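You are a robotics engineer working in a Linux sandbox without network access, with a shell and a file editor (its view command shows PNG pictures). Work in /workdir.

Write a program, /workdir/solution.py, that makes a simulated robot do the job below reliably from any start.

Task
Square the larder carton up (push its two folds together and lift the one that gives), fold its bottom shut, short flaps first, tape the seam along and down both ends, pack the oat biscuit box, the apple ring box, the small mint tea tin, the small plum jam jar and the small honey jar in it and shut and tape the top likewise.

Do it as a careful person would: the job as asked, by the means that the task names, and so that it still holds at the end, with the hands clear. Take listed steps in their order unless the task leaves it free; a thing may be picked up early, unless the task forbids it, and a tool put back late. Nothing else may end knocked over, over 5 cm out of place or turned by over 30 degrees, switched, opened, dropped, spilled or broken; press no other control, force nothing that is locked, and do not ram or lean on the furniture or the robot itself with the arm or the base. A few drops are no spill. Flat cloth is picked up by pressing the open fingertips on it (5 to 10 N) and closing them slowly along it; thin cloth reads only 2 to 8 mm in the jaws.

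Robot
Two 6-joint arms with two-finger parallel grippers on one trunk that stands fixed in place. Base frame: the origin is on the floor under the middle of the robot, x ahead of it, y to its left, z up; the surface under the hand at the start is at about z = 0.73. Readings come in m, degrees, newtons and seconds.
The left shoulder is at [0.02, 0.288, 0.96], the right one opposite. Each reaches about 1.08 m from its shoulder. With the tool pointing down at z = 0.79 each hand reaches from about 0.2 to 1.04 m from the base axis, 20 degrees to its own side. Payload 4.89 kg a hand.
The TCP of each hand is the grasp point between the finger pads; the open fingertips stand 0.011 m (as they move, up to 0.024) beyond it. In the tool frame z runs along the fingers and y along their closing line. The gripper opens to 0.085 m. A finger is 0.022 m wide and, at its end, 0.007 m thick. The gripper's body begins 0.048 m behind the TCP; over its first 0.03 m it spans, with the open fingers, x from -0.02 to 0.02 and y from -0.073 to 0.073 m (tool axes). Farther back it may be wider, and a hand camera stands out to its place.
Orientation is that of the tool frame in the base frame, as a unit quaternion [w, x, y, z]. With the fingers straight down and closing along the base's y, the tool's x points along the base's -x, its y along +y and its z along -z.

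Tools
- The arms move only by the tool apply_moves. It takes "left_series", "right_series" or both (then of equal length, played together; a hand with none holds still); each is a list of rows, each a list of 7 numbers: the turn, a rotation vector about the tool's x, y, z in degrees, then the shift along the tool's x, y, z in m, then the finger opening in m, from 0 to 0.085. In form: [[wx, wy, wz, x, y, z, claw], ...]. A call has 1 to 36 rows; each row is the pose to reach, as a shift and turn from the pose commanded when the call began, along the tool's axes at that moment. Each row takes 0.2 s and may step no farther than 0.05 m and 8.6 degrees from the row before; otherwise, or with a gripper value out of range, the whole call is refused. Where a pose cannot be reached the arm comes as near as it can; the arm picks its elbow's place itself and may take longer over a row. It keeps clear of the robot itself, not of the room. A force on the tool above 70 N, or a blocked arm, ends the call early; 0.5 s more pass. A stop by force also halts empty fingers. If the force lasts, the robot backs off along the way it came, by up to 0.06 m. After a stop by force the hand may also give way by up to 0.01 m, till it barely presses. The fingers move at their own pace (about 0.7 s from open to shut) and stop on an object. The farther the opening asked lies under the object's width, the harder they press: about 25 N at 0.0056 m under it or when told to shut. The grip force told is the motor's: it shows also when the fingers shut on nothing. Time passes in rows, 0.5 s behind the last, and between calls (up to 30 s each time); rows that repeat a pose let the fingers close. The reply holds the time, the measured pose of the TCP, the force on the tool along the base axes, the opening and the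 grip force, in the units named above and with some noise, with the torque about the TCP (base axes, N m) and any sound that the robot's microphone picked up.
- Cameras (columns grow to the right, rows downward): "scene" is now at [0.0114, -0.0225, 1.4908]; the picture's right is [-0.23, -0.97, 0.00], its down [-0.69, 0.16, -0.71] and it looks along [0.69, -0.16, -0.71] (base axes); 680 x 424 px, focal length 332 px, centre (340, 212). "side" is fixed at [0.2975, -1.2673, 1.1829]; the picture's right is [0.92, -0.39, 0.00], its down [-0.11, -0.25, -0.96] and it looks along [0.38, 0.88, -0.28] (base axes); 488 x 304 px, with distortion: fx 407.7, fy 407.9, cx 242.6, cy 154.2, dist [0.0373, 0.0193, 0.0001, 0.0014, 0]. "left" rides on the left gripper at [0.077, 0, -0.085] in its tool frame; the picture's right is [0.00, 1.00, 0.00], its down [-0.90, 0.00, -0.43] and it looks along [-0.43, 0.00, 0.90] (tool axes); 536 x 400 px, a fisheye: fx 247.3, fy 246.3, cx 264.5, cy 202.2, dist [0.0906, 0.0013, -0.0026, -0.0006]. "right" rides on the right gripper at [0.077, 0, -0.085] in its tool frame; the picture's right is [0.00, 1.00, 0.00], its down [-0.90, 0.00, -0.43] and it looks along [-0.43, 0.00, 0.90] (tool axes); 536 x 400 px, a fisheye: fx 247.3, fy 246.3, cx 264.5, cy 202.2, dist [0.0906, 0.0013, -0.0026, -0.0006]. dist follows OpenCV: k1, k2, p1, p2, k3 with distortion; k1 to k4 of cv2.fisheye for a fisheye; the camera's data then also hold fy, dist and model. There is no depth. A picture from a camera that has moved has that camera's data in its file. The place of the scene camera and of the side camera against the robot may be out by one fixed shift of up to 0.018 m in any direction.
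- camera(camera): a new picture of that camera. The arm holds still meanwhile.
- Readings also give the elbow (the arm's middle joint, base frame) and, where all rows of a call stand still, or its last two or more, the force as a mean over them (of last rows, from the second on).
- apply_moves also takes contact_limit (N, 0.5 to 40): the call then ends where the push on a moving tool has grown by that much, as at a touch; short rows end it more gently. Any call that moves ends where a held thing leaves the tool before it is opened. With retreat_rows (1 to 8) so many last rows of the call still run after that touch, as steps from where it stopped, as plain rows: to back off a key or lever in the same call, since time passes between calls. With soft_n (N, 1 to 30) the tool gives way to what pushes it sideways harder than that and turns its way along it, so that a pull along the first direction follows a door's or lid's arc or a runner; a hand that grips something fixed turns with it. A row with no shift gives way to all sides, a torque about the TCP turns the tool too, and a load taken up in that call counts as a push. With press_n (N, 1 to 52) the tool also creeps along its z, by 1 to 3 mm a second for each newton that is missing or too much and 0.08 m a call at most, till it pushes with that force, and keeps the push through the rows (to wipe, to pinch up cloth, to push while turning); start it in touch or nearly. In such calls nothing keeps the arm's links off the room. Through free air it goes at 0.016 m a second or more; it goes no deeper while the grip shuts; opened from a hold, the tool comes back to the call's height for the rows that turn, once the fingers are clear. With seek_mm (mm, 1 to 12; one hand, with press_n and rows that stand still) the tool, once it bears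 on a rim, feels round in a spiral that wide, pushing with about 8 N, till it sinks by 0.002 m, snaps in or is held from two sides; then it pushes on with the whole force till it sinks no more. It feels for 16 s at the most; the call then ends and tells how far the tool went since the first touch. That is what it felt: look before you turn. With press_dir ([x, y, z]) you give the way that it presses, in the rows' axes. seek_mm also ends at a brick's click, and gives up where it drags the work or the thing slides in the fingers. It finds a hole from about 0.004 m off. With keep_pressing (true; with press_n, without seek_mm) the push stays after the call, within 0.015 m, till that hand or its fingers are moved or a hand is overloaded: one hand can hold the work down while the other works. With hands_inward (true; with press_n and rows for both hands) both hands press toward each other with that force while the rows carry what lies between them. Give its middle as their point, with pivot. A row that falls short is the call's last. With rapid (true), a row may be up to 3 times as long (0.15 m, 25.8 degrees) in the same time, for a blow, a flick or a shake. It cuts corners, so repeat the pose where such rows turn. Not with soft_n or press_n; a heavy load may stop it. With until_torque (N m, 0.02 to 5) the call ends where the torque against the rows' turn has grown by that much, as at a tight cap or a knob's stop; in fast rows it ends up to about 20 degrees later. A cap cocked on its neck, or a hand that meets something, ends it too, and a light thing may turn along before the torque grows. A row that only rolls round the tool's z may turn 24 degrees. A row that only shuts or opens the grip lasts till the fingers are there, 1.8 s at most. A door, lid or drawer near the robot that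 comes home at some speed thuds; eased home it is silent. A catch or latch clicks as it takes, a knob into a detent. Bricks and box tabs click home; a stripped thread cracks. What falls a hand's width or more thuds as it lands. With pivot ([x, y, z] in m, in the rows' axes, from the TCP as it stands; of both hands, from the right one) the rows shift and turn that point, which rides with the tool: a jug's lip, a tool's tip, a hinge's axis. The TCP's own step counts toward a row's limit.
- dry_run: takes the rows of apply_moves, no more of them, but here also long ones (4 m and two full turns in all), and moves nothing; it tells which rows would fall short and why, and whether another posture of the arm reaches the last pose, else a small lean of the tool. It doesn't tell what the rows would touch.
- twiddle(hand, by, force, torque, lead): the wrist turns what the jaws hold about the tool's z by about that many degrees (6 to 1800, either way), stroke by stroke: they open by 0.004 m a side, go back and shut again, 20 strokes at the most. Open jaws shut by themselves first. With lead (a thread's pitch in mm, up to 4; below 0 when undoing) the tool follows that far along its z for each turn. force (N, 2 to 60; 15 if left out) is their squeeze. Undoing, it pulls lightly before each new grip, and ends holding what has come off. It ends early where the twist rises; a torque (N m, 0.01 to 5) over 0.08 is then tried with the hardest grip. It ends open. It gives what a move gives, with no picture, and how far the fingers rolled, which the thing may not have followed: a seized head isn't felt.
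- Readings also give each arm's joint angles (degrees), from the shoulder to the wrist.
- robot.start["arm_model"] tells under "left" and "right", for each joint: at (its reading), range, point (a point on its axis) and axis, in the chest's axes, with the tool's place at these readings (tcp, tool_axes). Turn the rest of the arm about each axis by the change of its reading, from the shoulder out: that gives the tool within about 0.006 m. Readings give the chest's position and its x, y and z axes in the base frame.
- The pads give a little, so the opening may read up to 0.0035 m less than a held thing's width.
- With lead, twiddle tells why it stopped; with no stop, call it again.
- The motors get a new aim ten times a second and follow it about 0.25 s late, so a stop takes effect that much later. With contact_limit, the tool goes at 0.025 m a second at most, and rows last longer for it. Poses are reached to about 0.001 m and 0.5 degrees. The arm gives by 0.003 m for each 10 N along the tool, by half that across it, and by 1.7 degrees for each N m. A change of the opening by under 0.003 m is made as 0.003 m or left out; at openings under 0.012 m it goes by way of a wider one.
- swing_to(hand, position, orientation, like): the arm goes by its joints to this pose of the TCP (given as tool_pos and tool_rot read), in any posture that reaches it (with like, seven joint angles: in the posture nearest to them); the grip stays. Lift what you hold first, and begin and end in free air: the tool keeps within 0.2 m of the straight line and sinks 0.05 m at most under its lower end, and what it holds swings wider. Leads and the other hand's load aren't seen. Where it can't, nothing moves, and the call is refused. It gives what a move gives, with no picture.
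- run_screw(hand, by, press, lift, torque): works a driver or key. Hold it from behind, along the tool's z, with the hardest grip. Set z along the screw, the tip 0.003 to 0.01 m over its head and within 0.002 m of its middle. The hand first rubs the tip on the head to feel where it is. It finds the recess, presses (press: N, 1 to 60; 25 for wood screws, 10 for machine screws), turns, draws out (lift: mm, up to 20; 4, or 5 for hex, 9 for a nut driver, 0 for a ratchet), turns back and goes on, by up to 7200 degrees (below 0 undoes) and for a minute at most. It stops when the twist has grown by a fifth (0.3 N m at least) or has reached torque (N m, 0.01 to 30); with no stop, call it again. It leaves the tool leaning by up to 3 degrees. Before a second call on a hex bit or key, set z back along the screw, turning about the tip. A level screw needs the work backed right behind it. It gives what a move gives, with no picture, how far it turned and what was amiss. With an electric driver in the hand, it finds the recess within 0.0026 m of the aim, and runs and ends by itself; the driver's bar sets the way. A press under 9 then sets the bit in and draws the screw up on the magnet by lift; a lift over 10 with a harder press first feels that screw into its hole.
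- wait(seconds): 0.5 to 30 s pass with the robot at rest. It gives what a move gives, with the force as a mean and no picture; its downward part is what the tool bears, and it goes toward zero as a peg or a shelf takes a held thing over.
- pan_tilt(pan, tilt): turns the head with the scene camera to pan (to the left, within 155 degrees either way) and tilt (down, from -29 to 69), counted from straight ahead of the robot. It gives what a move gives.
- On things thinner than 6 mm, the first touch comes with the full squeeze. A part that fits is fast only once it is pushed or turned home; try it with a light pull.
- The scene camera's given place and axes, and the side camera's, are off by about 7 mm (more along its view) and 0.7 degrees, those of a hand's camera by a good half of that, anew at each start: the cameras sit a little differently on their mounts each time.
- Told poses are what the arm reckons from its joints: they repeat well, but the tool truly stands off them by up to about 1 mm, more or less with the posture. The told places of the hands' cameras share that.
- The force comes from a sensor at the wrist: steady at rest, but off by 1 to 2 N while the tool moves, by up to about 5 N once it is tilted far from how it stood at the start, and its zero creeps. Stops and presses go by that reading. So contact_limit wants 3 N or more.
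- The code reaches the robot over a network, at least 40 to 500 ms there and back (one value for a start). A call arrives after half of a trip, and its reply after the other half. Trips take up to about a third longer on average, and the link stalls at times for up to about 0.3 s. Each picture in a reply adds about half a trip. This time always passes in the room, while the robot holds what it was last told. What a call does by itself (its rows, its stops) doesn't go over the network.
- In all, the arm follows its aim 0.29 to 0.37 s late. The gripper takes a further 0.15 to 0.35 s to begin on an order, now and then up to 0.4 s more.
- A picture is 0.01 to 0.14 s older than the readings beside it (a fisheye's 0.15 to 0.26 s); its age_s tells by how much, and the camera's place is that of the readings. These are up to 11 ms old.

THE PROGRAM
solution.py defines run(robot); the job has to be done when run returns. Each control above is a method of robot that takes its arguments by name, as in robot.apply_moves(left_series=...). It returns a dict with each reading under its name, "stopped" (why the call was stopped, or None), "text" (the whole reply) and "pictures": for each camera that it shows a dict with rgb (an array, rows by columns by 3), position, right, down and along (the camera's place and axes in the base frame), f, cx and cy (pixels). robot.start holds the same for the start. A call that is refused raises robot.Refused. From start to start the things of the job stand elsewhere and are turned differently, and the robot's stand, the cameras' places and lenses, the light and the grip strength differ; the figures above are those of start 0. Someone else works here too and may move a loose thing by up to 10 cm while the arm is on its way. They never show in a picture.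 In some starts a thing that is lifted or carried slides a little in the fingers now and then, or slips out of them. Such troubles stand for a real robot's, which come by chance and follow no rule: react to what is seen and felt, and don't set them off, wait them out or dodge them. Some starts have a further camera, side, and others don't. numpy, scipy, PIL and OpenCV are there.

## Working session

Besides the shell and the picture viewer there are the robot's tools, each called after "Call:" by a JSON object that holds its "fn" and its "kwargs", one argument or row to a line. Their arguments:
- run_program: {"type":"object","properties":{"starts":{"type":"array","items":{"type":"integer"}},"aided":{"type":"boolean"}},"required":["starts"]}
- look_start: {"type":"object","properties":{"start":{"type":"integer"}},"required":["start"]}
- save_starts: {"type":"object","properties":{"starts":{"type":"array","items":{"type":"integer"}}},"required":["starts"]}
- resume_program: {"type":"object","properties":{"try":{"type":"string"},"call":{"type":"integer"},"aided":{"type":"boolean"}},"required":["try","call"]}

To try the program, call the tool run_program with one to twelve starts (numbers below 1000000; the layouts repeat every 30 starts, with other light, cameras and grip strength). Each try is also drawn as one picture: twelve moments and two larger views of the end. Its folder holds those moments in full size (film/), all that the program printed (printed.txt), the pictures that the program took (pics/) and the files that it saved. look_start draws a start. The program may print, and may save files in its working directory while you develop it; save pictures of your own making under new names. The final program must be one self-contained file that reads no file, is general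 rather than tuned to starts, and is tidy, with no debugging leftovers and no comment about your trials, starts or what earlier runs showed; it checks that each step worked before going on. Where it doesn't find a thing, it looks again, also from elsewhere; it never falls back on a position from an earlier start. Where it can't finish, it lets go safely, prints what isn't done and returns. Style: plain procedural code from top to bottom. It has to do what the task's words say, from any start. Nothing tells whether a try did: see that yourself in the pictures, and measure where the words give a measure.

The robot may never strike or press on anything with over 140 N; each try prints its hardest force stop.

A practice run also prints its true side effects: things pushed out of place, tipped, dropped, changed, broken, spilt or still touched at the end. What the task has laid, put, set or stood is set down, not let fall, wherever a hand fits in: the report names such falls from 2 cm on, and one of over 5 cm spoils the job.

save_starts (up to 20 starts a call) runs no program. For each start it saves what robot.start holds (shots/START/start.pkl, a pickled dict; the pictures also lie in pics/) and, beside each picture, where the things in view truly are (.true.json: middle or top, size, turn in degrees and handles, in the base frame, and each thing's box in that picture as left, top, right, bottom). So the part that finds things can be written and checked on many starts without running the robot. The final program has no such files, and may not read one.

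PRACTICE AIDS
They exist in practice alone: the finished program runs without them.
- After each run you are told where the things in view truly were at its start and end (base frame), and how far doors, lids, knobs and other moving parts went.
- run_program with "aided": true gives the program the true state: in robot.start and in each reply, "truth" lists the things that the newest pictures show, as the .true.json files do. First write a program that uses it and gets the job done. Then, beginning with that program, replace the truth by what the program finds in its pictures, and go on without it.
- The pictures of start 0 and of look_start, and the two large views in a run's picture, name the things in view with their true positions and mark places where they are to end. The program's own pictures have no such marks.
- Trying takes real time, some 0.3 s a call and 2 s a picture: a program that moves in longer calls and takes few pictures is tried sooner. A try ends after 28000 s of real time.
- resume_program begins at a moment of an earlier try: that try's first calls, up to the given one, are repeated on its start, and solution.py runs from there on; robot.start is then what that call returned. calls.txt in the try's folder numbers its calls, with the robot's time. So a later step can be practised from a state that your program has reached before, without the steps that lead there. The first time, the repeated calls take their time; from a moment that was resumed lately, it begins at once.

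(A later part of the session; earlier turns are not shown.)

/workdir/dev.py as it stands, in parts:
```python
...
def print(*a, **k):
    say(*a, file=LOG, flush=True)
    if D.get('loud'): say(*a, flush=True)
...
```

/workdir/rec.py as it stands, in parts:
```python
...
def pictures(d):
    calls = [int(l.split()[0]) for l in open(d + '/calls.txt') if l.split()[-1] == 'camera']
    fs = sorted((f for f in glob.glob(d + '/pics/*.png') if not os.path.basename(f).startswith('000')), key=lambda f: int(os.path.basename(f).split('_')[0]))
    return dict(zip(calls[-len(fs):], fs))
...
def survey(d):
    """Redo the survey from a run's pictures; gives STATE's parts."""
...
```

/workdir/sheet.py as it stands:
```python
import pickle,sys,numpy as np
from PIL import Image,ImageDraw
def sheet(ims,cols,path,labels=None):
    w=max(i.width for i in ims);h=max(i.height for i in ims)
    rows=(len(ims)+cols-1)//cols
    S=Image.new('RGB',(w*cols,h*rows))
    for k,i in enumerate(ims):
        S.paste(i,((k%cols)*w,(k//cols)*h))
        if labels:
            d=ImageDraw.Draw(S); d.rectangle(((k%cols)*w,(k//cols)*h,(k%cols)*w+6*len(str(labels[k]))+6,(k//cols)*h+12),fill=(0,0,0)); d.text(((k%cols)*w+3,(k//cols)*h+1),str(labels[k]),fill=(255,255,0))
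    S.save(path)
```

View /workdir/runs/076_start145/film.png

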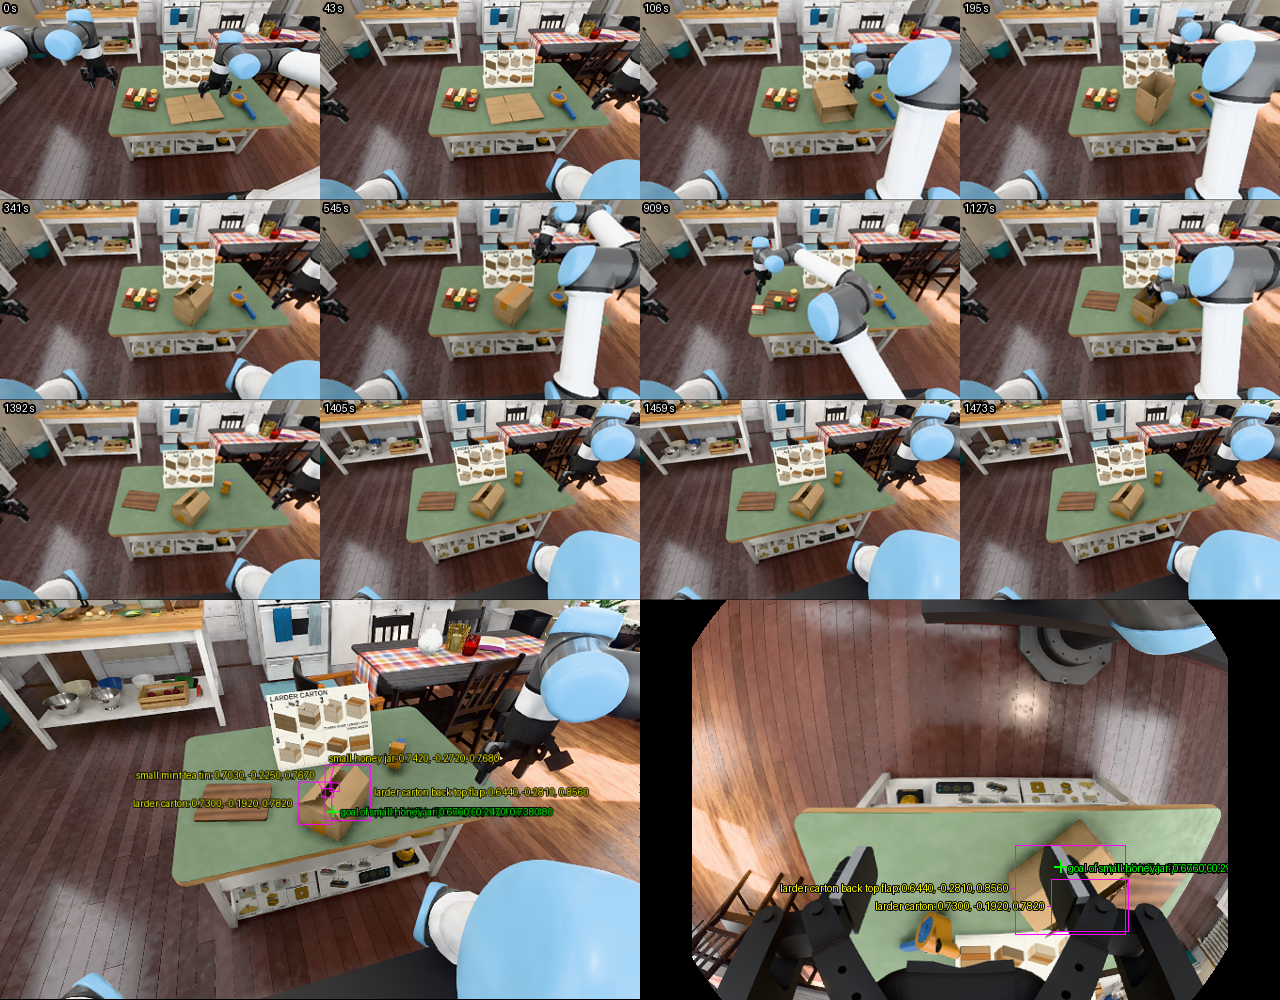

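View /workdir/runs/076_start147/film.png

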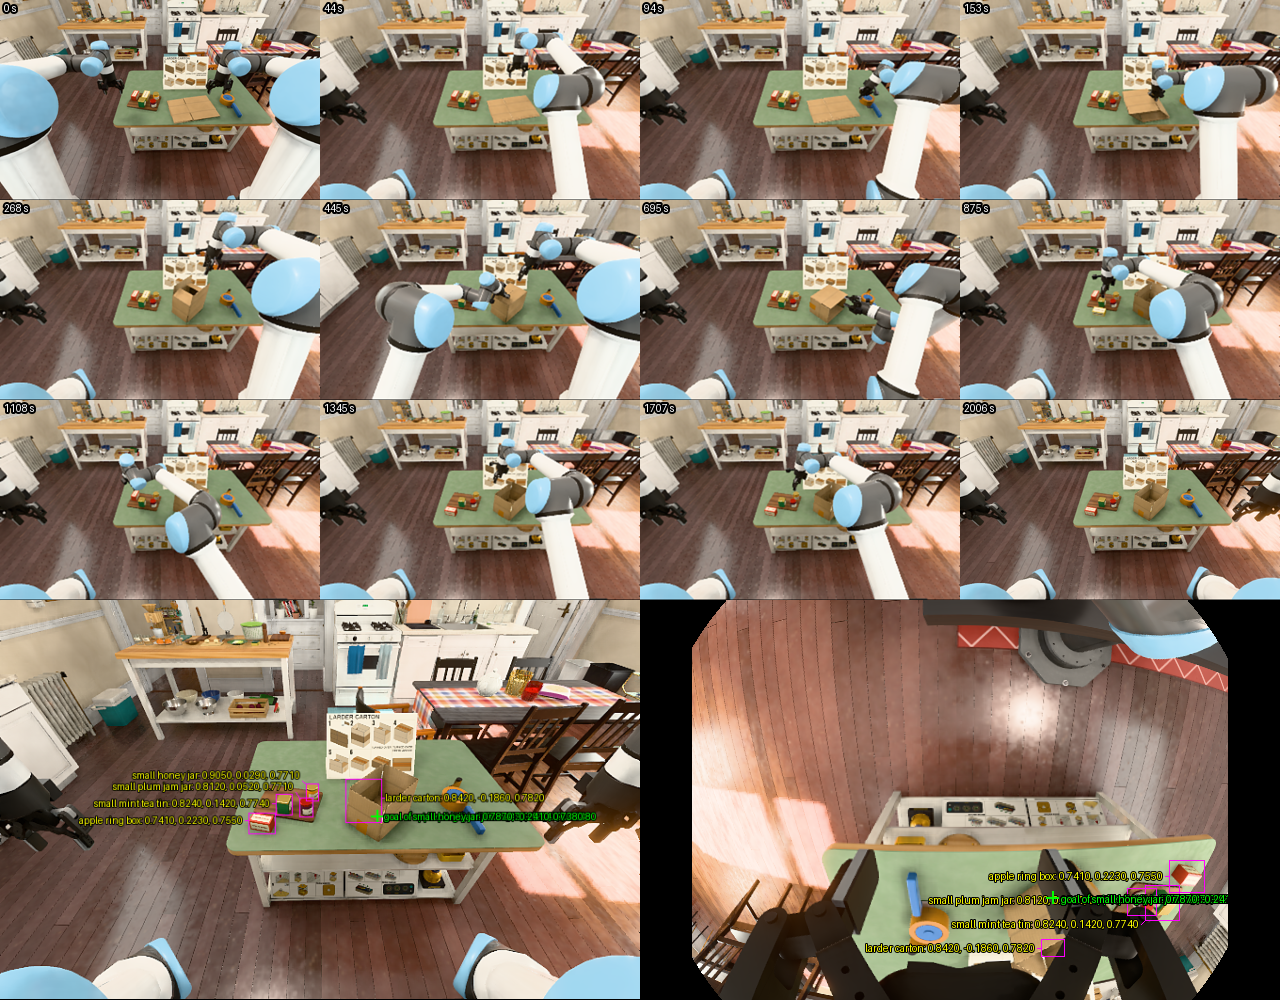

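```bash
cd /workdir && cat src/c_find.py
```

```text
# ---------------------------------------------------------------- finding things

def scene_views():
    """Pictures from the head with the arms out of the way: as it stands, then turned aside."""
    park('left', 'right')
    yield snap('scene')
    for pan in (-35, 10, -15):
        STATE['robot'].pan_tilt(pan=pan, tilt=45)
        yield snap('scene')


def find_on_table(name, body, yaw, turn):
    for view in scene_views():
        poses = [search(view, body, [0.8, y, yaw], 0.3, turn, 0.012) for y in (-0.6, -0.1)]
        pose, score = max(poses, key=lambda found: found[1])
        if score > 0.55:
            return pose
    raise Failed(f'the {name} is not to be seen')


def fit_carton(view, shape, angles):
    fit = np.append(search(view, shape(*angles), STATE['carton'], 0.12, 24, 0.008)[0], angles)
    for gap in (10, 5, 2):
        fit = polish(lambda v: agreement(view, shape(*v[3:]), v, gap, 60) - 1e-5 * np.sum((v[3:] - angles) ** 2),
                     fit, gap * A([8e-4, 8e-4, 0.3] + [1] * len(angles)))
    return agreement(view, shape(*fit[3:]), fit), fit


def find_carton(shape, *states):
    """Look for the carton near where it last was. Each state is a guess at its shape's angles. Gives pose and angles."""
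    states = states or [()]
    corners = corners_of(shape(*states[0]))
    top = corners[:, 2].max()
    for swivel in (35, -80, 150):
        middle = placed((corners.min(0) + corners.max(0)) * [0.5, 0.5, 0], STATE['carton'], TABLE + top)
        view = look('right', middle, 0.34 - 0.45 * top, swivel)
        score, fit = max((fit_carton(view, shape, angles) for angles in states), key=lambda found: found[0])
        note('carton', fit, score, view=view, body=shape(*fit[3:]))
        if score > 0.55:
            moved = np.linalg.norm(fit[:2] - STATE['carton'][:2])
            STATE['carton'] = fit[:3]
            if moved < 0.05:
                return fit[:3], fit[3:]
    raise Failed('the carton is not as expected')


def calibrate():
    """Find how the right camera sits on its mount from three views of the flat carton."""
    for _ in range(3):
        guess = find_on_table('flat carton', FLAT_CARTON, -90, 90)
        STATE['mount']['right'] = np.zeros(6)
        views = [look('right', placed([0.074, 0, 0], guess), height, swivel) for swivel, height in ((175, 0.38), (-80, 0.36), (35, 0.31))]
        singly = [search(view, FLAT_CARTON, guess, 0.04, 6, 0.008) for view in views]
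        fit = np.append(np.mean([pose for pose, _ in singly], 0), np.zeros(6))

        def together(v, gap):
            return [agreement(remounted(view, v[3:]), FLAT_CARTON, v[:3], gap) for view in views]
        for gap in (8, 4, 2):
            fit = polish(lambda v: sum(together(v, gap)), fit, gap * A([7e-4, 7e-4, 0.2] + [7e-4] * 3 + [0.13] * 3))
        note('calibration', fit[:3], fit[3:6] * 1000, fit[6:], together(fit, 3), [s for _, s in singly])
        if all(score > max(0.35, 0.85 * alone) for score, (_, alone) in zip(together(fit, 3), singly)) and np.abs(fit[3:6]).max() < 0.02:
            STATE['carton'], STATE['mount']['right'] = fit[:3], fit[3:]
            STATE['scene shift'] = STATE['scene shift'] + np.append(fit[:2] - guess[:2], 0)
            return
    raise Failed('the views of the flat carton do not agree')


def hull_of(mask, share):
    """The convex hull of a mask's patches, without those smaller than this share of the largest."""
    _, labels, sizes, _ = cv2.connectedComponentsWithStats(mask.astype(np.uint8))
    large = (labels > 0) & (sizes[labels, 4] >= share * sizes[1:, 4].max(initial=0))
    return cv2.fillConvexPoly(np.zeros(mask.shape, np.uint8), cv2.convexHull(cv2.findNonZero(large.astype(np.uint8))), 1) > 0 if large.any() else large


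def table_map(view):
    """Points on the table's plane, and which of them are table top, bare table, leaflet and red goods."""
    grid = box(np.arange(0.3, 1.3, 0.01), np.arange(-0.9, 0.7, 0.01), [TABLE]).reshape(100, 160, 3)
    bare, white = (sample(view, layer, grid) > 0.5 for layer in ('table', 'white'))
    top = hull_of(cv2.erode(bare.astype(np.uint8), np.ones((2, 2))), 0.06)
    red = (sample(view, 'red', grid + UP * 0.06) > 0.5) & top
    return {'grid': grid, 'top': top, 'bare': bare & top, 'leaflet': hull_of(white & top, 1), 'red': red}


def distance_to(mask, points):
    """How far these points are from the marked part of the table's map."""
    distances = cv2.distanceTransform((~mask).astype(np.uint8), cv2.DIST_L2, 5) * 0.01
    cells = np.clip(np.round((points[..., :2] - [0.3, -0.9]) / 0.01), 0, A(mask.shape) - 1).astype(int)
    return distances[cells[..., 0], cells[..., 1]]


def choose_work_place(table, flat):
    """A pose for the standing carton: on the table, clear of other things, near both arms. Far out, it is turned to shorten the right arm's way."""
    local = (table['grid'] - [*flat[:2], 0]) @ rot(UP, flat[2])
    carton = (np.abs(local[..., 0] - 0.074) < 0.21) & (np.abs(local[..., 1]) < 0.15) & table['top']
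    spots = table['grid'][table['bare'] | carton]
    foot = spots[:, None] + placed(box([-0.115, 0, 0.115], [-0.08, 0, 0.08], [0]), [0, 0, -45], 0)
    tall = spots[:, None] + placed([[0.26, 0.03, 0], [0.115, 0.14, 0], [-0.115, 0.14, 0]], [0, 0, -45], 0)
    free = distance_to(table['top'] & ~table['bare'] & ~carton, foot)
    overhang = distance_to(table['top'], foot) - distance_to(~table['top'], foot)
    stretch = np.linalg.norm(spots[:, None, :2] - BASE['left'][:2], axis=2)
    lacks = [(4, overhang + 0.02), (6, overhang), (12, 0.02 - distance_to(table['leaflet'], tall)), (4, 0.07 - free), (1.2, 0.15 - free),
             (4, spots[:, :1] - 0.84), (8, spots[:, :1] - 0.89), (2, stretch - 1.02), (8, stretch - 1.1)]
    cost = np.linalg.norm(spots[:, :2] - [0.66, -0.17], axis=1) + sum(weight * np.maximum(0, lack).max(1) for weight, lack in lacks)
    spot = spots[cost.argmin(), :2]
    return np.append(spot, np.interp(spot[0], [0.83, 0.88], [-45, -50]))
```

```bash
cd /workdir && cat src/b_sight.py
```

```text
# ---------------------------------------------------------------- sight

def within(values, low, high, soft):
    return np.clip(np.minimum(values - low, high - values) / soft + 0.5, 0, 1).astype(np.float32)


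def develop(picture):
    """A picture's camera data and colour layers. Colours count relative to the green table."""
    rgb = np.log(cv2.GaussianBlur(picture['rgb'].astype(np.float32), (0, 0), 0.7) + 4)
    red, blue, light = rgb[..., 0] - rgb[..., 1], rgb[..., 2] - rgb[..., 1], rgb[..., 1]
    green = (red < 0.02) & (red > -0.3) & (blue < -0.12) & (blue > -0.45) & (light > 3.6)
    usual = [np.median(layer[green]) for layer in (red, blue, light)] if green.sum() > 1500 else (-0.12, -0.26, 5.0)
    red, blue, light = red - usual[0], blue - usual[1], light - usual[2]
    lit = within(light, -1.7, 9, 0.4)
    table = within(red, -0.2, 0.13, 0.06) * within(blue, -0.2, 0.13, 0.06) * lit
    mint = within(red, -9, -0.12, 0.08) * within(light, -2.5, 9, 0.4)
    scarlet = within(red + blue, 0.6, 9, 0.2) * within(light + red, 0.1, 9, 0.2)
    wood = within(red, 0.08, 0.62, 0.06) * within(blue, 0.25 * light - 0.17, 0.11, 0.08) * within(light, -9, -0.05, 0.1)
    return {
        'eye': A(picture['position'], float),
        'axes': np.column_stack([picture['right'], picture['down'], picture['along']]),
        'focal': (picture['f'], picture.get('fy', picture['f'])),
        'centre': (picture['cx'], picture['cy']),
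        'fisheye': picture['dist'] if picture.get('model') == 'fisheye' else None,
        'table': table,
        'goods': np.clip(1 - table - wood + mint, 0, 1),
        'card': within(red, 0.16, 0.65, 0.2) * within(blue, -0.7, 0.07, 0.14) * lit,
        'blue': within(blue - red, 0.42, 9, 0.3) * lit,
        'orange': np.clip(2 * (red - blue), 0, 2.2).astype(np.float32) * lit,
        'tape': within(blue, -9, -0.22, 0.1) * within(red, 0.4, 1.2, 0.1),
        'red': scarlet,
        'ruddy': within(red, 0.7, 9, 0.1),
        'yellow': within(blue - 0.25 * light, -9, -0.25, 0.1) * within(red, 0.15, 0.7, 0.1),
        'green': mint,
        'label': within(red + blue, -9, 0.6, 0.2),
        'white': within(blue, 0.08, 0.5, 0.06) * within(light, 0.15, 9, 0.1),
        'bright': (3 * light + 1.5 * red).astype(np.float32),
    }


def remounted(view, error):
    """The view with its camera shifted and turned on its mount."""
    return dict(view, eye=view['eye'] + view['axes'] @ error[:3],
                axes=view['axes'] @ Rotation.from_rotvec(error[3:], degrees=True).as_matrix())


def snap(camera):
    view = remounted(develop(STATE['robot'].camera(camera=camera)['pictures'][camera]), STATE['mount'][camera])
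    return dict(view, eye=view['eye'] + STATE['scene shift']) if camera == 'scene' else view


def look(hand, target, height, swivel=35):
    """Bring a hand's camera over a point, as nearly as the arm reaches, and take a picture."""
    out = level(target - BASE[hand])

    def aim(pull):
        eye = target + UP * height - out * pull
        axes = frame(target - eye, rot(UP, -swivel * np.sign(BASE[hand][1])) @ out) @ rot(Y, 10)
        return eye - axes @ CAMERA_IN_TOOL, axes, OPEN
    travel(hand, first_in_reach(hand, map(aim, np.arange(0, 0.5, 0.02)), lambda a: [a]))
    return snap(hand)


def pixels(view, points):
    seen = (points - view['eye']).astype(np.float32) @ view['axes'].astype(np.float32)
    if view['fisheye'] is None:
        scale = 1 / np.maximum(seen[..., 2], 1e-3)
    else:
        off = np.hypot(seen[..., 0], seen[..., 1]) + 1e-9
        angle = np.arctan2(off, seen[..., 2])
        scale = angle * np.polyval([*view['fisheye'][::-1], 1], angle * angle) / off
    return [(view['centre'][i] + view['focal'][i] * scale * seen[..., i]).astype(np.float32) for i in (0, 1)]


def sample(view, layer, points):
    """A layer's values where these points appear; nan outside the picture."""
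    columns, rows = pixels(view, points.reshape(-1, points.shape[-2], 3))
    return cv2.remap(view[layer], columns, rows, cv2.INTER_LINEAR, borderValue=np.nan).reshape(points.shape[:-1])


def outline(view, parts, gap, count):
    """About count points so many pixels inside and outside the outline that these convex parts show together."""
    ahead = unit(parts[0].mean(0) - view['eye'])
    across = frame(ahead, view['axes'][:, 0])[:, :2]
    hulls = []
    for rays in (part - view['eye'] for part in parts):
        hulls.append(rays[cv2.convexHull((rays @ across / (rays @ ahead)[:, None]).astype(np.float32), returnPoints=False).ravel()])
    first, second = np.vstack(hulls), np.vstack([np.roll(hull, -1, 0) for hull in hulls])
    outward = np.cross(second, first)
    spans = np.linalg.norm(outward, axis=1) + 1e-12
    outward /= spans[:, None]
    run = np.append(0, np.cumsum(spans / np.sum(first * second, axis=1)))
    at = (np.arange(count * len(parts)) + 0.5) / (count * len(parts)) * run[-1]
    edge = np.searchsorted(run, at) - 1
    points = first[edge] + (second - first)[edge] * ((at - run[edge]) / np.diff(run)[edge])[:, None]
    step = outward[edge] * gap / view['focal'][0] * np.linalg.norm(points, axis=1)[:, None]
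    starts = np.cumsum([0] + [len(hull) for hull in hulls[:-1]])
    shown = (np.maximum.reduceat((points + step) @ outward.T, starts, axis=1) > 0).all(1)
    return view['eye'] + (points - step)[shown], view['eye'] + (points + step)[shown]


def agreement(view, body, pose, gap=3, count=160, shifts=0):
    """How well a body, {layer: convex parts}, matches the picture at this pose: up to 1."""
    scores = []
    for layer, parts in body.items():
        inside, outside = (sample(view, layer, rim + shifts) for rim in outline(view, [placed(part, pose) for part in parts], gap, count))
        scores.append(np.nan_to_num(np.clip(inside - outside, -0.3, 1)).mean(-1))
    return np.mean(scores, axis=0)


def polish(score, start, steps):
    size = len(steps)
    options = {'initial_simplex': np.vstack([np.zeros(size), np.eye(size)]), 'xatol': 0.04, 'adaptive': True}
    best = minimize(lambda v: -score(start + v * A(steps)), np.zeros(size), method='Nelder-Mead', options=options)
    return start + best.x * A(steps)


def search(view, body, guess, span, turn, step):
    """The best pose of a body within span and turn of a guess, and its agreement."""
    pose = A(guess, float)
    corners = corners_of(body)
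    size = np.hypot(corners[:, 0], corners[:, 1]).max()
    pixel = np.linalg.norm(placed(corners, pose).mean(0) - view['eye']) / view['focal'][0]
    for _ in range(2):
        line = np.arange(-span, span + step / 2, step)
        shifts = box(line, line, [0])
        yaws = pose[2] + np.linspace(-turn, turn, 2 * int(np.radians(turn) * size / step / 1.5 + 0.5) + 1)
        scores = A([agreement(view, body, [*pose[:2], yaw], max(1.5, step / pixel), 40, shifts[:, None]) for yaw in yaws])
        i, j = np.unravel_index(scores.argmax(), scores.shape)
        pose = np.append(pose[:2] + shifts[j, :2], yaws[i])
        span, turn, step = 2 * step, min(turn, np.degrees(3 * step / size)), step / 2
    pose = polish(lambda p: agreement(view, body, p, 1.5), pose, [0.002, 0.002, np.degrees(0.002 / size)])
    return pose, agreement(view, body, pose)


# ---------------------------------------------------------------- the things' shapes

def box(xs, ys, zs):
    return np.stack(np.meshgrid(xs, ys, zs, indexing='ij'), -1).reshape(-1, 3).astype(float)


def slab(half_x, half_y, *heights):
    return box([-half_x, half_x], [-half_y, half_y], heights)


def disc(x, y, radius, *heights):
    return A([[x + radius * cos(angle), y + radius * sin(angle), z] for angle in range(0, 360, 15) for z in heights])


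def corners_of(body):
    return np.vstack([part for parts in body.values() for part in parts])


def lying_carton(angle, shut=False):
    """The carton on a long wall, its short walls raised by this angle; origin under that wall."""
    near, far = LONG_CREASE + FLAP, LONG_CREASE + (CARD if shut else FLAP)
    half = HALF_X + CARD * sin(angle)
    lower = box([-half, half], [-near, far], [0, CARD])
    return {'card': [np.vstack([lower, lower + [2 * HALF_Y * cos(angle), 0, 2 * HALF_Y * sin(angle) + CARD]])]}


def standing_carton(end, skew=0, far=0, near=0, left=0, right=0):
    """The carton with that end up, skewed and with its short and long flaps folded by these angles."""
    middle = MIDDLE[end] - TABLE
    parts = [slab(HALF_X, HALF_Y, 0, 2 * CARD)] if end == 'top' else []
    for side, short, long in ((1, far, left), (-1, near, right)):
        parts += [part * [side, side, 1] for part in (
            box([HALF_X, HALF_X + CARD], [-HALF_Y, HALF_Y], [0, middle + SHORT_CREASE]),
            box([-HALF_X, HALF_X], [HALF_Y, HALF_Y + CARD], [0, middle + LONG_CREASE]),
            box([0, CARD], [CARD - HALF_Y, HALF_Y - CARD], [0, FLAP]) @ rot(Y, short) + [HALF_X, 0, middle + SHORT_CREASE],
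            box([-HALF_X, HALF_X], [0, CARD], [0, FLAP]) @ rot(X, -long) + [0, HALF_Y, middle + LONG_CREASE])]
    return {'card': [part @ [[1, 0, 0], [sin(skew), cos(skew), 0], [0, 0, 1]] for part in parts]}


FLAT_CARTON = {'card': [np.vstack([box([-0.11], [-0.1255, 0.1255], [0, CARD]), box([-0.111], [-0.1215, 0.1215], [0.007]),
                                   box([0.04, 0.259], [-0.1255, 0.1255], [0.0125]), box([0.259], [-0.1215, 0.1215], [0.005])])]}
GUN = {'blue': [disc(0.036, 0.008, 0.0365, 0.0515), box([-0.153, -0.032], [-0.028, -0.006], [0.009, 0.049])],
       'orange': [disc(0.036, 0.008, 0.0545, 0.008, 0.0535)]}
TAPE_WEB = [np.vstack([disc(*ROLLER[:2], ROLLER_RADIUS, -0.024, 0.024), box([0.084], [0.033], [-0.024, 0.024])])]


def stance(name, size, turn, top=None, grip=None):
    """One way for one of the goods to stand, or to lie after a fall.

    It has a size, a turn either way that covers all its yaws, looks to know it by, and a place for the fingertips.
    """
    length, width, height = size
    if 'jar' not in name:
        body = slab(length / 2, width / 2, 0, height)
    elif top:
        body = np.vstack([disc(0, 0, width / 2, 0, 0.045), disc(0, 0, 0.0235, height)])
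    else:
        body = disc(0, 0, 0.025, -length / 2, length / 2) @ rot(Y, 90) + height / 2 * UP
    return {'name': name, 'size': A(size), 'turn': turn, 'looks': [top] * bool(top) + [{'goods': [body]}],
            'grip': grip or height - 0.018, 'aside': 0.022 if top else 0.036}


UPRIGHT = [
    stance('oat biscuit box', (0.095, 0.05, 0.042), 90, {'bright': [slab(0.0475, 0.025, 0.042)]}),
    stance('apple ring box', (0.085, 0.045, 0.05), 90, {'red': [slab(0.0425, 0.0225, 0.05)], 'label': [slab(0.0375, 0.0168, 0.05)]}),
    stance('mint tea tin', (0.051, 0.051, 0.068), 45, {'bright': [slab(0.0241, 0.0241, 0.068)]}),
    stance('plum jam jar', (0.052, 0.052, 0.062), 0, {'red': [disc(0, 0, 0.0235, 0.062)]}),
    stance('honey jar', (0.052, 0.052, 0.062), 0, {'bright': [disc(0, 0, 0.0235, 0.062)]}),
]
FALLEN = [
    stance('oat biscuit box', (0.095, 0.042, 0.05), 90, {'bright': [slab(0.0475, 0.021, 0.05)]}),
    stance('apple ring box', (0.085, 0.05, 0.045), 90, {'red': [slab(0.0425, 0.025, 0.045)], 'label': [slab(0.0375, 0.0193, 0.045)]}),
    stance('mint tea tin', (0.068, 0.051, 0.051), 90),
    stance('plum jam jar', (0.062, 0.052, 0.052), 90, grip=0.019),
    stance('honey jar', (0.062, 0.052, 0.052), 90, grip=0.019),
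]


def on_stand(looks, stand):
    return {layer: [part + stand * UP for part in parts] for layer, parts in looks.items()}


def hue_of(view, thing):
    """The most telling colour that shows where the thing is taken to be."""
    corners = placed(corners_of(thing['looks'][-1]), thing['pose'], TABLE + thing['stand'])
    inside = corners.mean(0) + (corners - corners.mean(0)) * np.linspace(0.2, 0.9, 12)[:, None, None]
    return next((hue for hue in ('ruddy', 'green', 'yellow') if np.nan_to_num(sample(view, hue, inside)).mean() > 0.06), None)


def match(view, thing, looks, near, span, turn):
    """The thing where these looks fit best: with its pose, the height of what it stands on, and the agreement."""
    pose, _ = search(view, on_stand(looks, thing.get('stand', BOARD / 2)), near, span, turn, 0.004)
    ring = placed(disc(0, 0, thing['size'][0] / 2 + 0.012, 0), pose)
    stand = thing.get('stand', BOARD * (np.nansum(sample(view, 'table', ring)) < 0.55 * np.nansum(1 - sample(view, 'goods', ring))))
    pose, score = search(view, on_stand(looks, stand), pose, 0.008, min(turn, 4), 0.002)
    thing = dict(thing, pose=pose * [1, 1, turn > 0], stand=stand)
    coloured = hue_of(view, thing) == HUES[thing['name']]
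    return dict(thing, coloured=coloured, score=score * (coloured or 'goods' not in looks), vague='goods' in looks and 'box' in thing['name'])


def blotted(view, points):
    """The view with the convex body of these points taken out of the goods' layers."""
    rim = cv2.convexHull(np.column_stack(pixels(view, outline(view, [points], 2, 40)[1])).astype(np.int32))
    return dict(view, **{layer: cv2.fillConvexPoly(view[layer].copy(), rim, float('nan')) for layer in ('red', 'label', 'bright', 'goods')})


def find_goods(view, names, near):
    """{name: thing}, the best matches first: of the upright tops, then, with those blotted out, of all stances and looks.

    A box's outline is much the same on either face, so its top counts for more.
    """
    found = {}
    for least, stances, count in ((0.87, UPRIGHT, 1), (0.58, UPRIGHT + FALLEN, 2)):
        things = [match(view, way, looks, [*near[:2], 0], 0.22, way['turn'])
                  for way in stances if way['name'] in names and way['name'] not in found for looks in way['looks'][:count]]
        for thing in sorted(things, key=lambda thing: 0.25 * thing['vague'] - thing['score']):
            taken = any(name == thing['name'] or apart(thing, other) < 0.04 for name, other in found.items())
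            if thing['score'] > least and not taken and distance_to(STATE['table']['top'] & ~STATE['table']['leaflet'], thing['pose']) < 0.03:
                found[thing['name']] = thing
                view = blotted(view, placed(corners_of(thing['looks'][0]), thing['pose'], TABLE + thing['stand']))
    return found


def apart(thing, other):
    return np.linalg.norm(thing['pose'][:2] - other['pose'][:2])
```

```bash
cd /workdir && cat src/a_base.py
```

```text
"""Square a flat carton up, shut and tape its bottom, pack five groceries, shut and tape its top.

Lengths are in metres and angles in degrees. A pose on the table is (x, y, yaw). The carton's
own x runs along its seam, away from the left arm. A hand's aim is (position, axes, opening).
"""
from functools import partial
from itertools import product

import cv2
import numpy as np
from scipy.optimize import minimize
from scipy.spatial.transform import Rotation

A = np.array
X, Y, UP = np.eye(3)
TABLE = 0.73
BOARD = 0.01
CLEAR = 1.07
OPEN = 0.085
BASE = {'left': A([0.06, 0.42, 0.96]), 'right': A([0.06, -0.42, 0.96])}
JOINT_RANGE = A([[-165, 165], [-90, 107], [18, 159], [-61, 268], [15, 165], [-172, 172]])
CAMERA_IN_TOOL = A([0.077, 0, -0.085])

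# The carton: inner half sizes, flaps, and the creases' distances from the middle of the walls.
HALF_X, HALF_Y, FLAP, CARD = 0.11, 0.075, 0.075, 0.0034
SHORT_CREASE, LONG_CREASE = 0.0465, 0.0505
MIDDLE = {'bottom': 0.8557, 'top': 0.7822}
FLOOR = TABLE + 2 * CARD

# The tape gun as it lies: x from handle to nose, z up from its middle.
GUN_MIDDLE = 0.029
GUN_GRIP = A([-0.053, -0.017, -0.002])
GUN_KNOB = A([0.036, 0.008, 0.0515])
GUN_NOSE = A([0.153, -0.051, -0.029])
ROLLER = A([0.142, -0.051, -0.001])
ROLLER_RADIUS = 0.012
GUN_SLANT, GUN_TIP = 42, 54
TAB = 0.058

# The goods in packing order, with their places in the carton: along the seam, and on which side of it.
PLACES = {'oat biscuit box': (-0.049, -1), 'apple ring box': (0.054, -1), 'mint tea tin': (0.0, 1),
          'plum jam jar': (-0.067, 1), 'honey jar': (0.067, 1)}
HUES = dict(zip(PLACES, ('yellow', 'ruddy', 'green', 'ruddy', 'yellow')))
LIFT = 0.09

STATE = {}


class Failed(Exception):
    """A step did not work."""


# ---------------------------------------------------------------- geometry

def unit(v):
    return A(v, float) / np.linalg.norm(v)


def level(v):
    return unit([v[0], v[1], 0])


def cos(angle):
    return np.cos(np.radians(angle))


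def sin(angle):
    return np.sin(np.radians(angle))


def rot(axis, angle):
    return Rotation.from_rotvec(unit(axis) * angle, degrees=True).as_matrix()


def turn_between(first, second):
    return Rotation.from_matrix(first.T @ second).as_rotvec(degrees=True)


def frame(fingers, camera):
    """Tool axes with the fingers along one direction and the camera toward another."""
    z = unit(fingers)
    x = unit(camera - z * np.dot(camera, z))
    return np.column_stack([x, np.cross(z, x), z])


def placed(points, pose, height=TABLE):
    return A(points, float) @ rot(UP, pose[2]).T + [pose[0], pose[1], height]


def axes_of(pose):
    return rot(UP, pose[2]).T[:2]


def tip_at(point, axes, opening=0.0, across=(0, 0)):
    """The aim that brings the fingertips, or a point across their end, to this point."""
    beyond = np.sqrt(0.05715 ** 2 - (opening / 2 - 0.0062) ** 2) - 0.0333
    return point - axes @ [*across, beyond], axes, opening


def shifted(aim, shift):
    return aim[0] + shift, aim[1], aim[2]


def joints_for(hand, position, axes):
    """The six joint angles for a tool pose, or None where the arm cannot take it."""
    side = np.sign(BASE[hand][1])
    z = axes[:, 2]
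    wrist = position - 0.242 * z - BASE[hand]
    heading = np.degrees(np.arctan2(wrist[1], wrist[0]) + side * np.arcsin(min(1, 0.134 / np.hypot(*wrist[:2]))))
    out, across = rot(UP, heading).T[:2]
    link = np.cross(across, unit(np.dot(z, across) * across - z))
    x, y = np.dot(wrist - 0.1 * link, out), wrist[2] - 0.1 * link[2]
    bend = (x * x + y * y - 0.425 ** 2 - 0.392 ** 2) / (2 * 0.425 * 0.392)
    if abs(bend) > 1:
        return None
    elbow = np.arccos(bend)
    lift = np.arctan2(x, y) - np.arctan2(0.392 * np.sin(elbow), 0.425 + 0.392 * bend)
    pitch = (lift + elbow - np.arctan2(-link[2], np.dot(link, out)) + 1.33) % (2 * np.pi) - 1.33
    roll = np.arctan2(side * np.dot(np.cross(link, axes[:, 0]), z), -np.dot(link, axes[:, 0]))
    return np.append(-side * heading, np.degrees([lift, elbow, pitch, np.arccos(-side * np.dot(z, across)), roll]))


def skeleton(hand, joints):
    """The arm's bends from the elbow to the TCP, and the tool's axes."""
    side = np.sign(BASE[hand][1])
    out, across = rot(UP, -side * joints[0]).T[:2]
    lift, forearm = joints[1], joints[1] + joints[2]
    link = cos(forearm - joints[3]) * out - sin(forearm - joints[3]) * UP
    z = -side * cos(joints[4]) * across - sin(joints[4]) * np.cross(link, across)
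    limbs = [0.425 * (sin(lift) * out + cos(lift) * UP), 0.392 * (sin(forearm) * out + cos(forearm) * UP),
             -side * 0.134 * across, 0.1 * link, 0.242 * z]
    return BASE[hand] + np.cumsum(limbs, axis=0), frame(z, rot(-side * z, joints[5]) @ -link)


def reaches(hand, *aims):
    """Whether the arm can go through these aims without a jump of its wrist."""
    before = None
    for aim in aims:
        joints = joints_for(hand, *aim[:2])
        if joints is None or np.any(joints < JOINT_RANGE[:, 0]) or np.any(joints > JOINT_RANGE[:, 1]):
            return False
        if before is not None and abs(joints[5] - before[5]) > 180:
            return False
        before = joints
    return True


def first_in_reach(hand, choices, aims_for):
    for choice in choices:
        if reaches(hand, *aims_for(choice)):
            return choice
    raise Failed(f'the {hand} hand cannot reach')


# ---------------------------------------------------------------- motion

def read_aim(hand):
    reply = STATE['reply']
    w, x, y, z = reply[hand + '_tool_rot']
    return A(reply[hand + '_tool_pos'], float), Rotation.from_quat([x, y, z, w]).as_matrix(), STATE[hand][2]


def force(hand):
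    return A(STATE['reply'][hand + '_contact_force'], float)


def rows_along(way, step, turn):
    rows = [{hand: STATE[hand] for hand in way[0]}]
    for goal in way:
        start = rows[-1]
        turns = {hand: turn_between(start[hand][1], goal[hand][1]) for hand in goal}
        count = max(max(np.linalg.norm(goal[hand][0] - start[hand][0]) / step, np.linalg.norm(turns[hand]) / turn, 1) for hand in goal)
        for share in np.linspace(0, 1, int(np.ceil(count - 1e-6)) + 1)[1:]:
            rows.append({hand: (start[hand][0] + share * (goal[hand][0] - start[hand][0]),
                                start[hand][1] @ Rotation.from_rotvec(share * turns[hand], degrees=True).as_matrix(),
                                goal[hand][2]) for hand in goal})
    return rows[1:]


def play(way, step=0.04, turn=8.0, hold=0, touch=None):
    """Take one or both hands through a list of {hand: aim}. Tells whether a touch ended it."""
    rows = rows_along(way, step, turn)
    rows += rows[-1:] * hold
    while rows:
        part, rows = rows[:36], rows[36:]
        call = {'contact_limit': touch} if touch else {}
        for hand in part[0]:
            position, axes, _ = STATE[hand]
            call[hand + '_series'] = [[*turn_between(axes, row[hand][1]).tolist(), *(axes.T @ (row[hand][0] - position)).tolist(),
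                                       float(row[hand][2])] for row in part]
        STATE['reply'] = STATE['robot'].apply_moves(**call)
        STATE.update(part[-1])
        STATE['heard'] += STATE['reply']['text'].partition('heard')[2].partition('\n')[0]
        stop = STATE['reply']['stopped']
        for hand in part[0]:
            position, axes, _ = read_aim(hand)
            slack = 0.003 if f'{hand} hand out of reach' in STATE['reply']['text'] else 0.04
            if np.linalg.norm(position - STATE[hand][0]) > slack or np.linalg.norm(turn_between(axes, STATE[hand][1])) > 10:
                stop = stop or f'the {hand} hand cannot reach'
        if stop:
            STATE.update({hand: read_aim(hand) for hand in (BASE if STATE['reply']['stopped'] else part[0])})
            if 'as much as was asked' in stop:
                return True
            if 'left the tool' not in stop:
                raise Failed(stop)
            if any(hand in stop for hand in STATE['put down']):
                STATE['put down'] = {}
                raise Failed('it slipped out of the fingers')
            done = np.argmin([sum(np.linalg.norm(row[hand][0] - STATE[hand][0]) for hand in row) for row in part])
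            rows = rows_along(part[done:] + rows, step, turn)
    return False


def move(hand, *aims, **options):
    return play([{hand: aim} for aim in aims], **options)


def nudge(hand, shift, **options):
    return move(hand, shifted(STATE[hand], shift), **options)


def set_jaws(hand, opening):
    move(hand, (*STATE[hand][:2], opening), hold=3)
    return STATE['reply'][hand + '_width']


def raised(hand, aim, height):
    """The aim brought up to a height; drawn toward the shoulder, and rolled off the wrist's stop, as far as the reach needs."""
    joints = joints_for(hand, *aim[:2])
    roll = 0 if joints is None else joints[5]
    lift = UP * max(0, height - aim[0][2])
    home = level(BASE[hand] - aim[0])
    for turn, pull in product((0, 20, -20), np.arange(0, 0.3, 0.01)):
        high = aim[0] + lift + pull * home, aim[1] @ rot(UP, turn), aim[2]
        if reaches(hand, high) and abs(joints_for(hand, *high[:2])[5] - roll) < 180:
            return high
    raise Failed(f'the {hand} hand cannot reach')


def travel(hand, aim, height=CLEAR):
    """Up, across by the joints, and down to the aim. There, in free air, any drift of the commanded pose is taken out."""
    start, end = raised(hand, STATE[hand], height), raised(hand, aim, height)
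    first, last = joints_for(hand, *start[:2]), joints_for(hand, *end[:2])
    way = [start]
    for share in np.linspace(0, 1, 120)[1:-1]:
        (*_, position), axes = skeleton(hand, first + share * (last - first))
        if np.linalg.norm(position - way[-1][0]) > 0.034 or np.linalg.norm(turn_between(way[-1][1], axes)) > 6.4:
            way.append((position, axes, aim[2]))
    move(hand, *way, end, aim, step=0.045, turn=8.4, hold=2)
    position, axes, _ = read_aim(hand)
    note('arrived', hand, (position - aim[0]) * 1000, turn_between(axes, aim[1]))
    if np.linalg.norm(position - aim[0]) > 0.0025 or np.linalg.norm(turn_between(axes, aim[1])) > 0.6:
        STATE[hand] = read_aim(hand)
        move(hand, aim, hold=2)


def parking(hand):
    return BASE[hand] * [6, 1.2, 1.15], frame(-UP, -X), OPEN


def park(*hands):
    for hand in hands:
        if np.linalg.norm(STATE[hand][0] - parking(hand)[0]) > 0.01:
            travel(hand, parking(hand))
```

```bash
cd /workdir && cat src/g_run.py; grep -n "" runs/076_start147/calls.txt | sed -n '225,275p' | cut -c1-110
```

```text
# ---------------------------------------------------------------- the job

def survey():
    calibrate()
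    STATE['gun'] = find_on_table('tape gun', GUN, 0, 180)
    STATE['table'] = table = table_map(snap('scene'))
    STATE['work'] = choose_work_place(table, STATE['carton'])
    red = table['grid'][table['red']]
    if not len(red):
        raise Failed('the goods are not to be seen')
    STATE['last seen'] = dict.fromkeys(PLACES, min(red, key=lambda spot: np.linalg.norm(red - spot, axis=1).sum()))
    note('survey', STATE['gun'], STATE['work'], STATE['last seen']['honey jar'])


STEPS = [
    ('find the carton, the tape gun and the goods', survey),
    ('square the carton up', square_up),
    ('stand it bottom up', partial(stand_up, 'bottom')),
    ('fold the bottom shut', partial(fold_flaps, 'bottom')),
    ('tape the bottom', partial(tape, 'bottom')),
    ('tip the carton over', tip_over),
    ('stand it top up', partial(stand_up, 'top')),
    *[('pack the ' + name, partial(pack, list(PLACES)[i:])) for i, name in enumerate(PLACES)],
    ('fold the top shut', partial(fold_flaps, 'top')),
    ('tape the top', partial(tape, 'top')),
    ('take the hands away', partial(park, 'left', 'right')),
]


def begin(robot):
    STATE.update({'robot': robot, 'reply': robot.start, 'put down': {}, 'heard': '', 'tabs': set(), 'push': 43, 'shoves': [], 'knocks': [],
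                  'goods': {}, 'gun offset': np.zeros(3), 'scene shift': np.zeros(3), 'mount': {camera: np.zeros(6) for camera in ('scene', *BASE)}})
    for hand in BASE:
        STATE[hand] = (None, None, OPEN)
        STATE[hand] = read_aim(hand)


def worked(name, step):
    try:
        step()
    except (Failed, STATE['robot'].Refused) as trouble:
        print(f'{name}: {trouble}')
        return False
    return True


def lower_and_open(hand):
    nudge(hand, (TABLE - STATE[hand][0][2]) * UP, step=0.005, touch=4)
    set_jaws(hand, STATE['reply'][hand + '_width'] + 0.015)


def withdraw(hand):
    if force(hand)[2] > 8:
        nudge(hand, 0.015 * UP, step=0.005)
    if STATE[hand][0][2] < CLEAR - 0.05:
        nudge(hand, 0.005 * UP - 0.03 * STATE[hand][1][:, 2], step=0.01)
    park(hand)


def swing_home(hand):
    position, axes, _ = parking(hand)
    STATE['reply'] = STATE['robot'].swing_to(hand=hand, position=position.tolist(), orientation=np.roll(Rotation.from_matrix(axes).as_quat(), 1).tolist(),
                                             like=np.insert(joints_for(hand, position, axes), 2, 0).tolist())
    STATE[hand] = read_aim(hand)


def back_off():
    """After a failure: put down what is held and take the hands away."""
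    for hand in BASE:
        for _ in range(2):
            if hand in STATE['put down']:
                worked('put down', STATE['put down'][hand])
        if STATE['put down'].pop(hand, None):
            worked('let go', partial(lower_and_open, hand))
    for hand in BASE:
        if not worked('take the hand away', partial(withdraw, hand)):
            worked('swing the hand away', partial(swing_home, hand))


def run(robot):
    begin(robot)
    for done, (name, step) in enumerate(STEPS):
        for _ in range(4):
            if worked(name, step):
                break
            back_off()
        else:
            print('Not done:', '; '.join(name for name, _ in STEPS[done:-1]))
            return
    print('The carton is packed and taped shut.')


def note(*args, **kw):
    pass


def checkpoint(*args, **kw):
    pass
225:225 830.4 s apply_moves
226:226 836.0 s apply_moves
227:227 842.3 s apply_moves
228:228 842.4 s camera
229:229 874.9 s apply_moves
230:230 875.0 s camera
231:231 913.0 s apply_moves
232:232 914.1 s apply_moves
233:233 914.2 s camera
234:234 949.3 s apply_moves
235:235 949.3 s camera
236:236 955.9 s apply_moves
237:237 955.9 s camera
238:238 957.6 s apply_moves
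239:239 959.7 s apply_moves
240:240 961.8 s apply_moves
241:241 963.7 s apply_moves
242:242 967.8 s apply_moves
243:243 972.0 s apply_moves
244:244 973.9 s apply_moves
245:245 975.8 s apply_moves
246:246 983.8 s apply_moves
247:247 989.3 s apply_moves
248:248 989.4 s camera
249:249 1025.1 s apply_moves
250:250 1025.2 s camera
251:251 1026.8 s apply_moves
252:252 1028.9 s apply_moves
253:253 1030.8 s apply_moves
254:254 1032.7 s apply_moves
255:255 1038.9 s apply_moves
256:256 1046.5 s apply_moves
257:257 1047.4 s apply_moves
258:258 1049.9 s apply_moves
259:259 1051.8 s apply_moves
260:260 1053.5 s apply_moves
261:261 1056.0 s apply_moves
262:262 1064.0 s apply_moves
263:263 1066.7 s apply_moves
264:264 1066.7 s camera
265:265 1072.0 s apply_moves
266:266 1072.0 s camera
267:267 1108.1 s apply_moves
268:268 1109.2 s apply_moves
269:269 1109.3 s camera
270:270 1138.0 s apply_moves
271:271 1139.4 s apply_moves
272:272 1139.4 s camera
273:273 1145.9 s apply_moves
274:274 1146.0 s camera
275:275 1147.8 s apply_moves
```

```bash
cd /workdir && cat > t147.py <<'E'
import rec, main as M, numpy as np, sys
from PIL import Image
from sheet import sheet
d='runs/076_start147'
P=rec.pictures(d); print([(k,f.split('/')[-1]) for k,f in P.items() if k>260][:22])
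S=rec.survey(d); print(S['mount'], S['work'])
ks=[k for k in P if k>266][:12]
sheet([Image.open(P[k]).convert('RGB').resize((402,300)) for k in ks],4,'/tmp/v.png',ks)
E
python t147.py
```

```text
[(264, '313_right.png'), (266, '315_right.png'), (269, '319_right.png'), (272, '322_scene.png'), (274, '324_left.png'), (285, '335_right.png'), (288, '339_right.png'), (291, '342_right.png'), (293, '345_right.png'), (295, '347_right.png'), (297, '349_right.png'), (299, '352_right.png'), (303, '356_right.png'), (305, '358_right.png'), (308, '361_right.png'), (311, '365_right.png'), (313, '367_right.png'), (315, '369_right.png'), (317, '372_right.png'), (319, '374_right.png'), (323, '378_right.png'), (325, '380_right.png')]
{'scene': array([0., 0., 0., 0., 0., 0.]), 'left': array([0., 0., 0., 0., 0., 0.]), 'right': array([ 3.22589198e-03,  5.59272878e-03, -9.30401725e-04,  1.46042478e+00,
       -3.45516756e-01,  9.29259166e-02])} [  0.79  -0.24 -45.  ]
```

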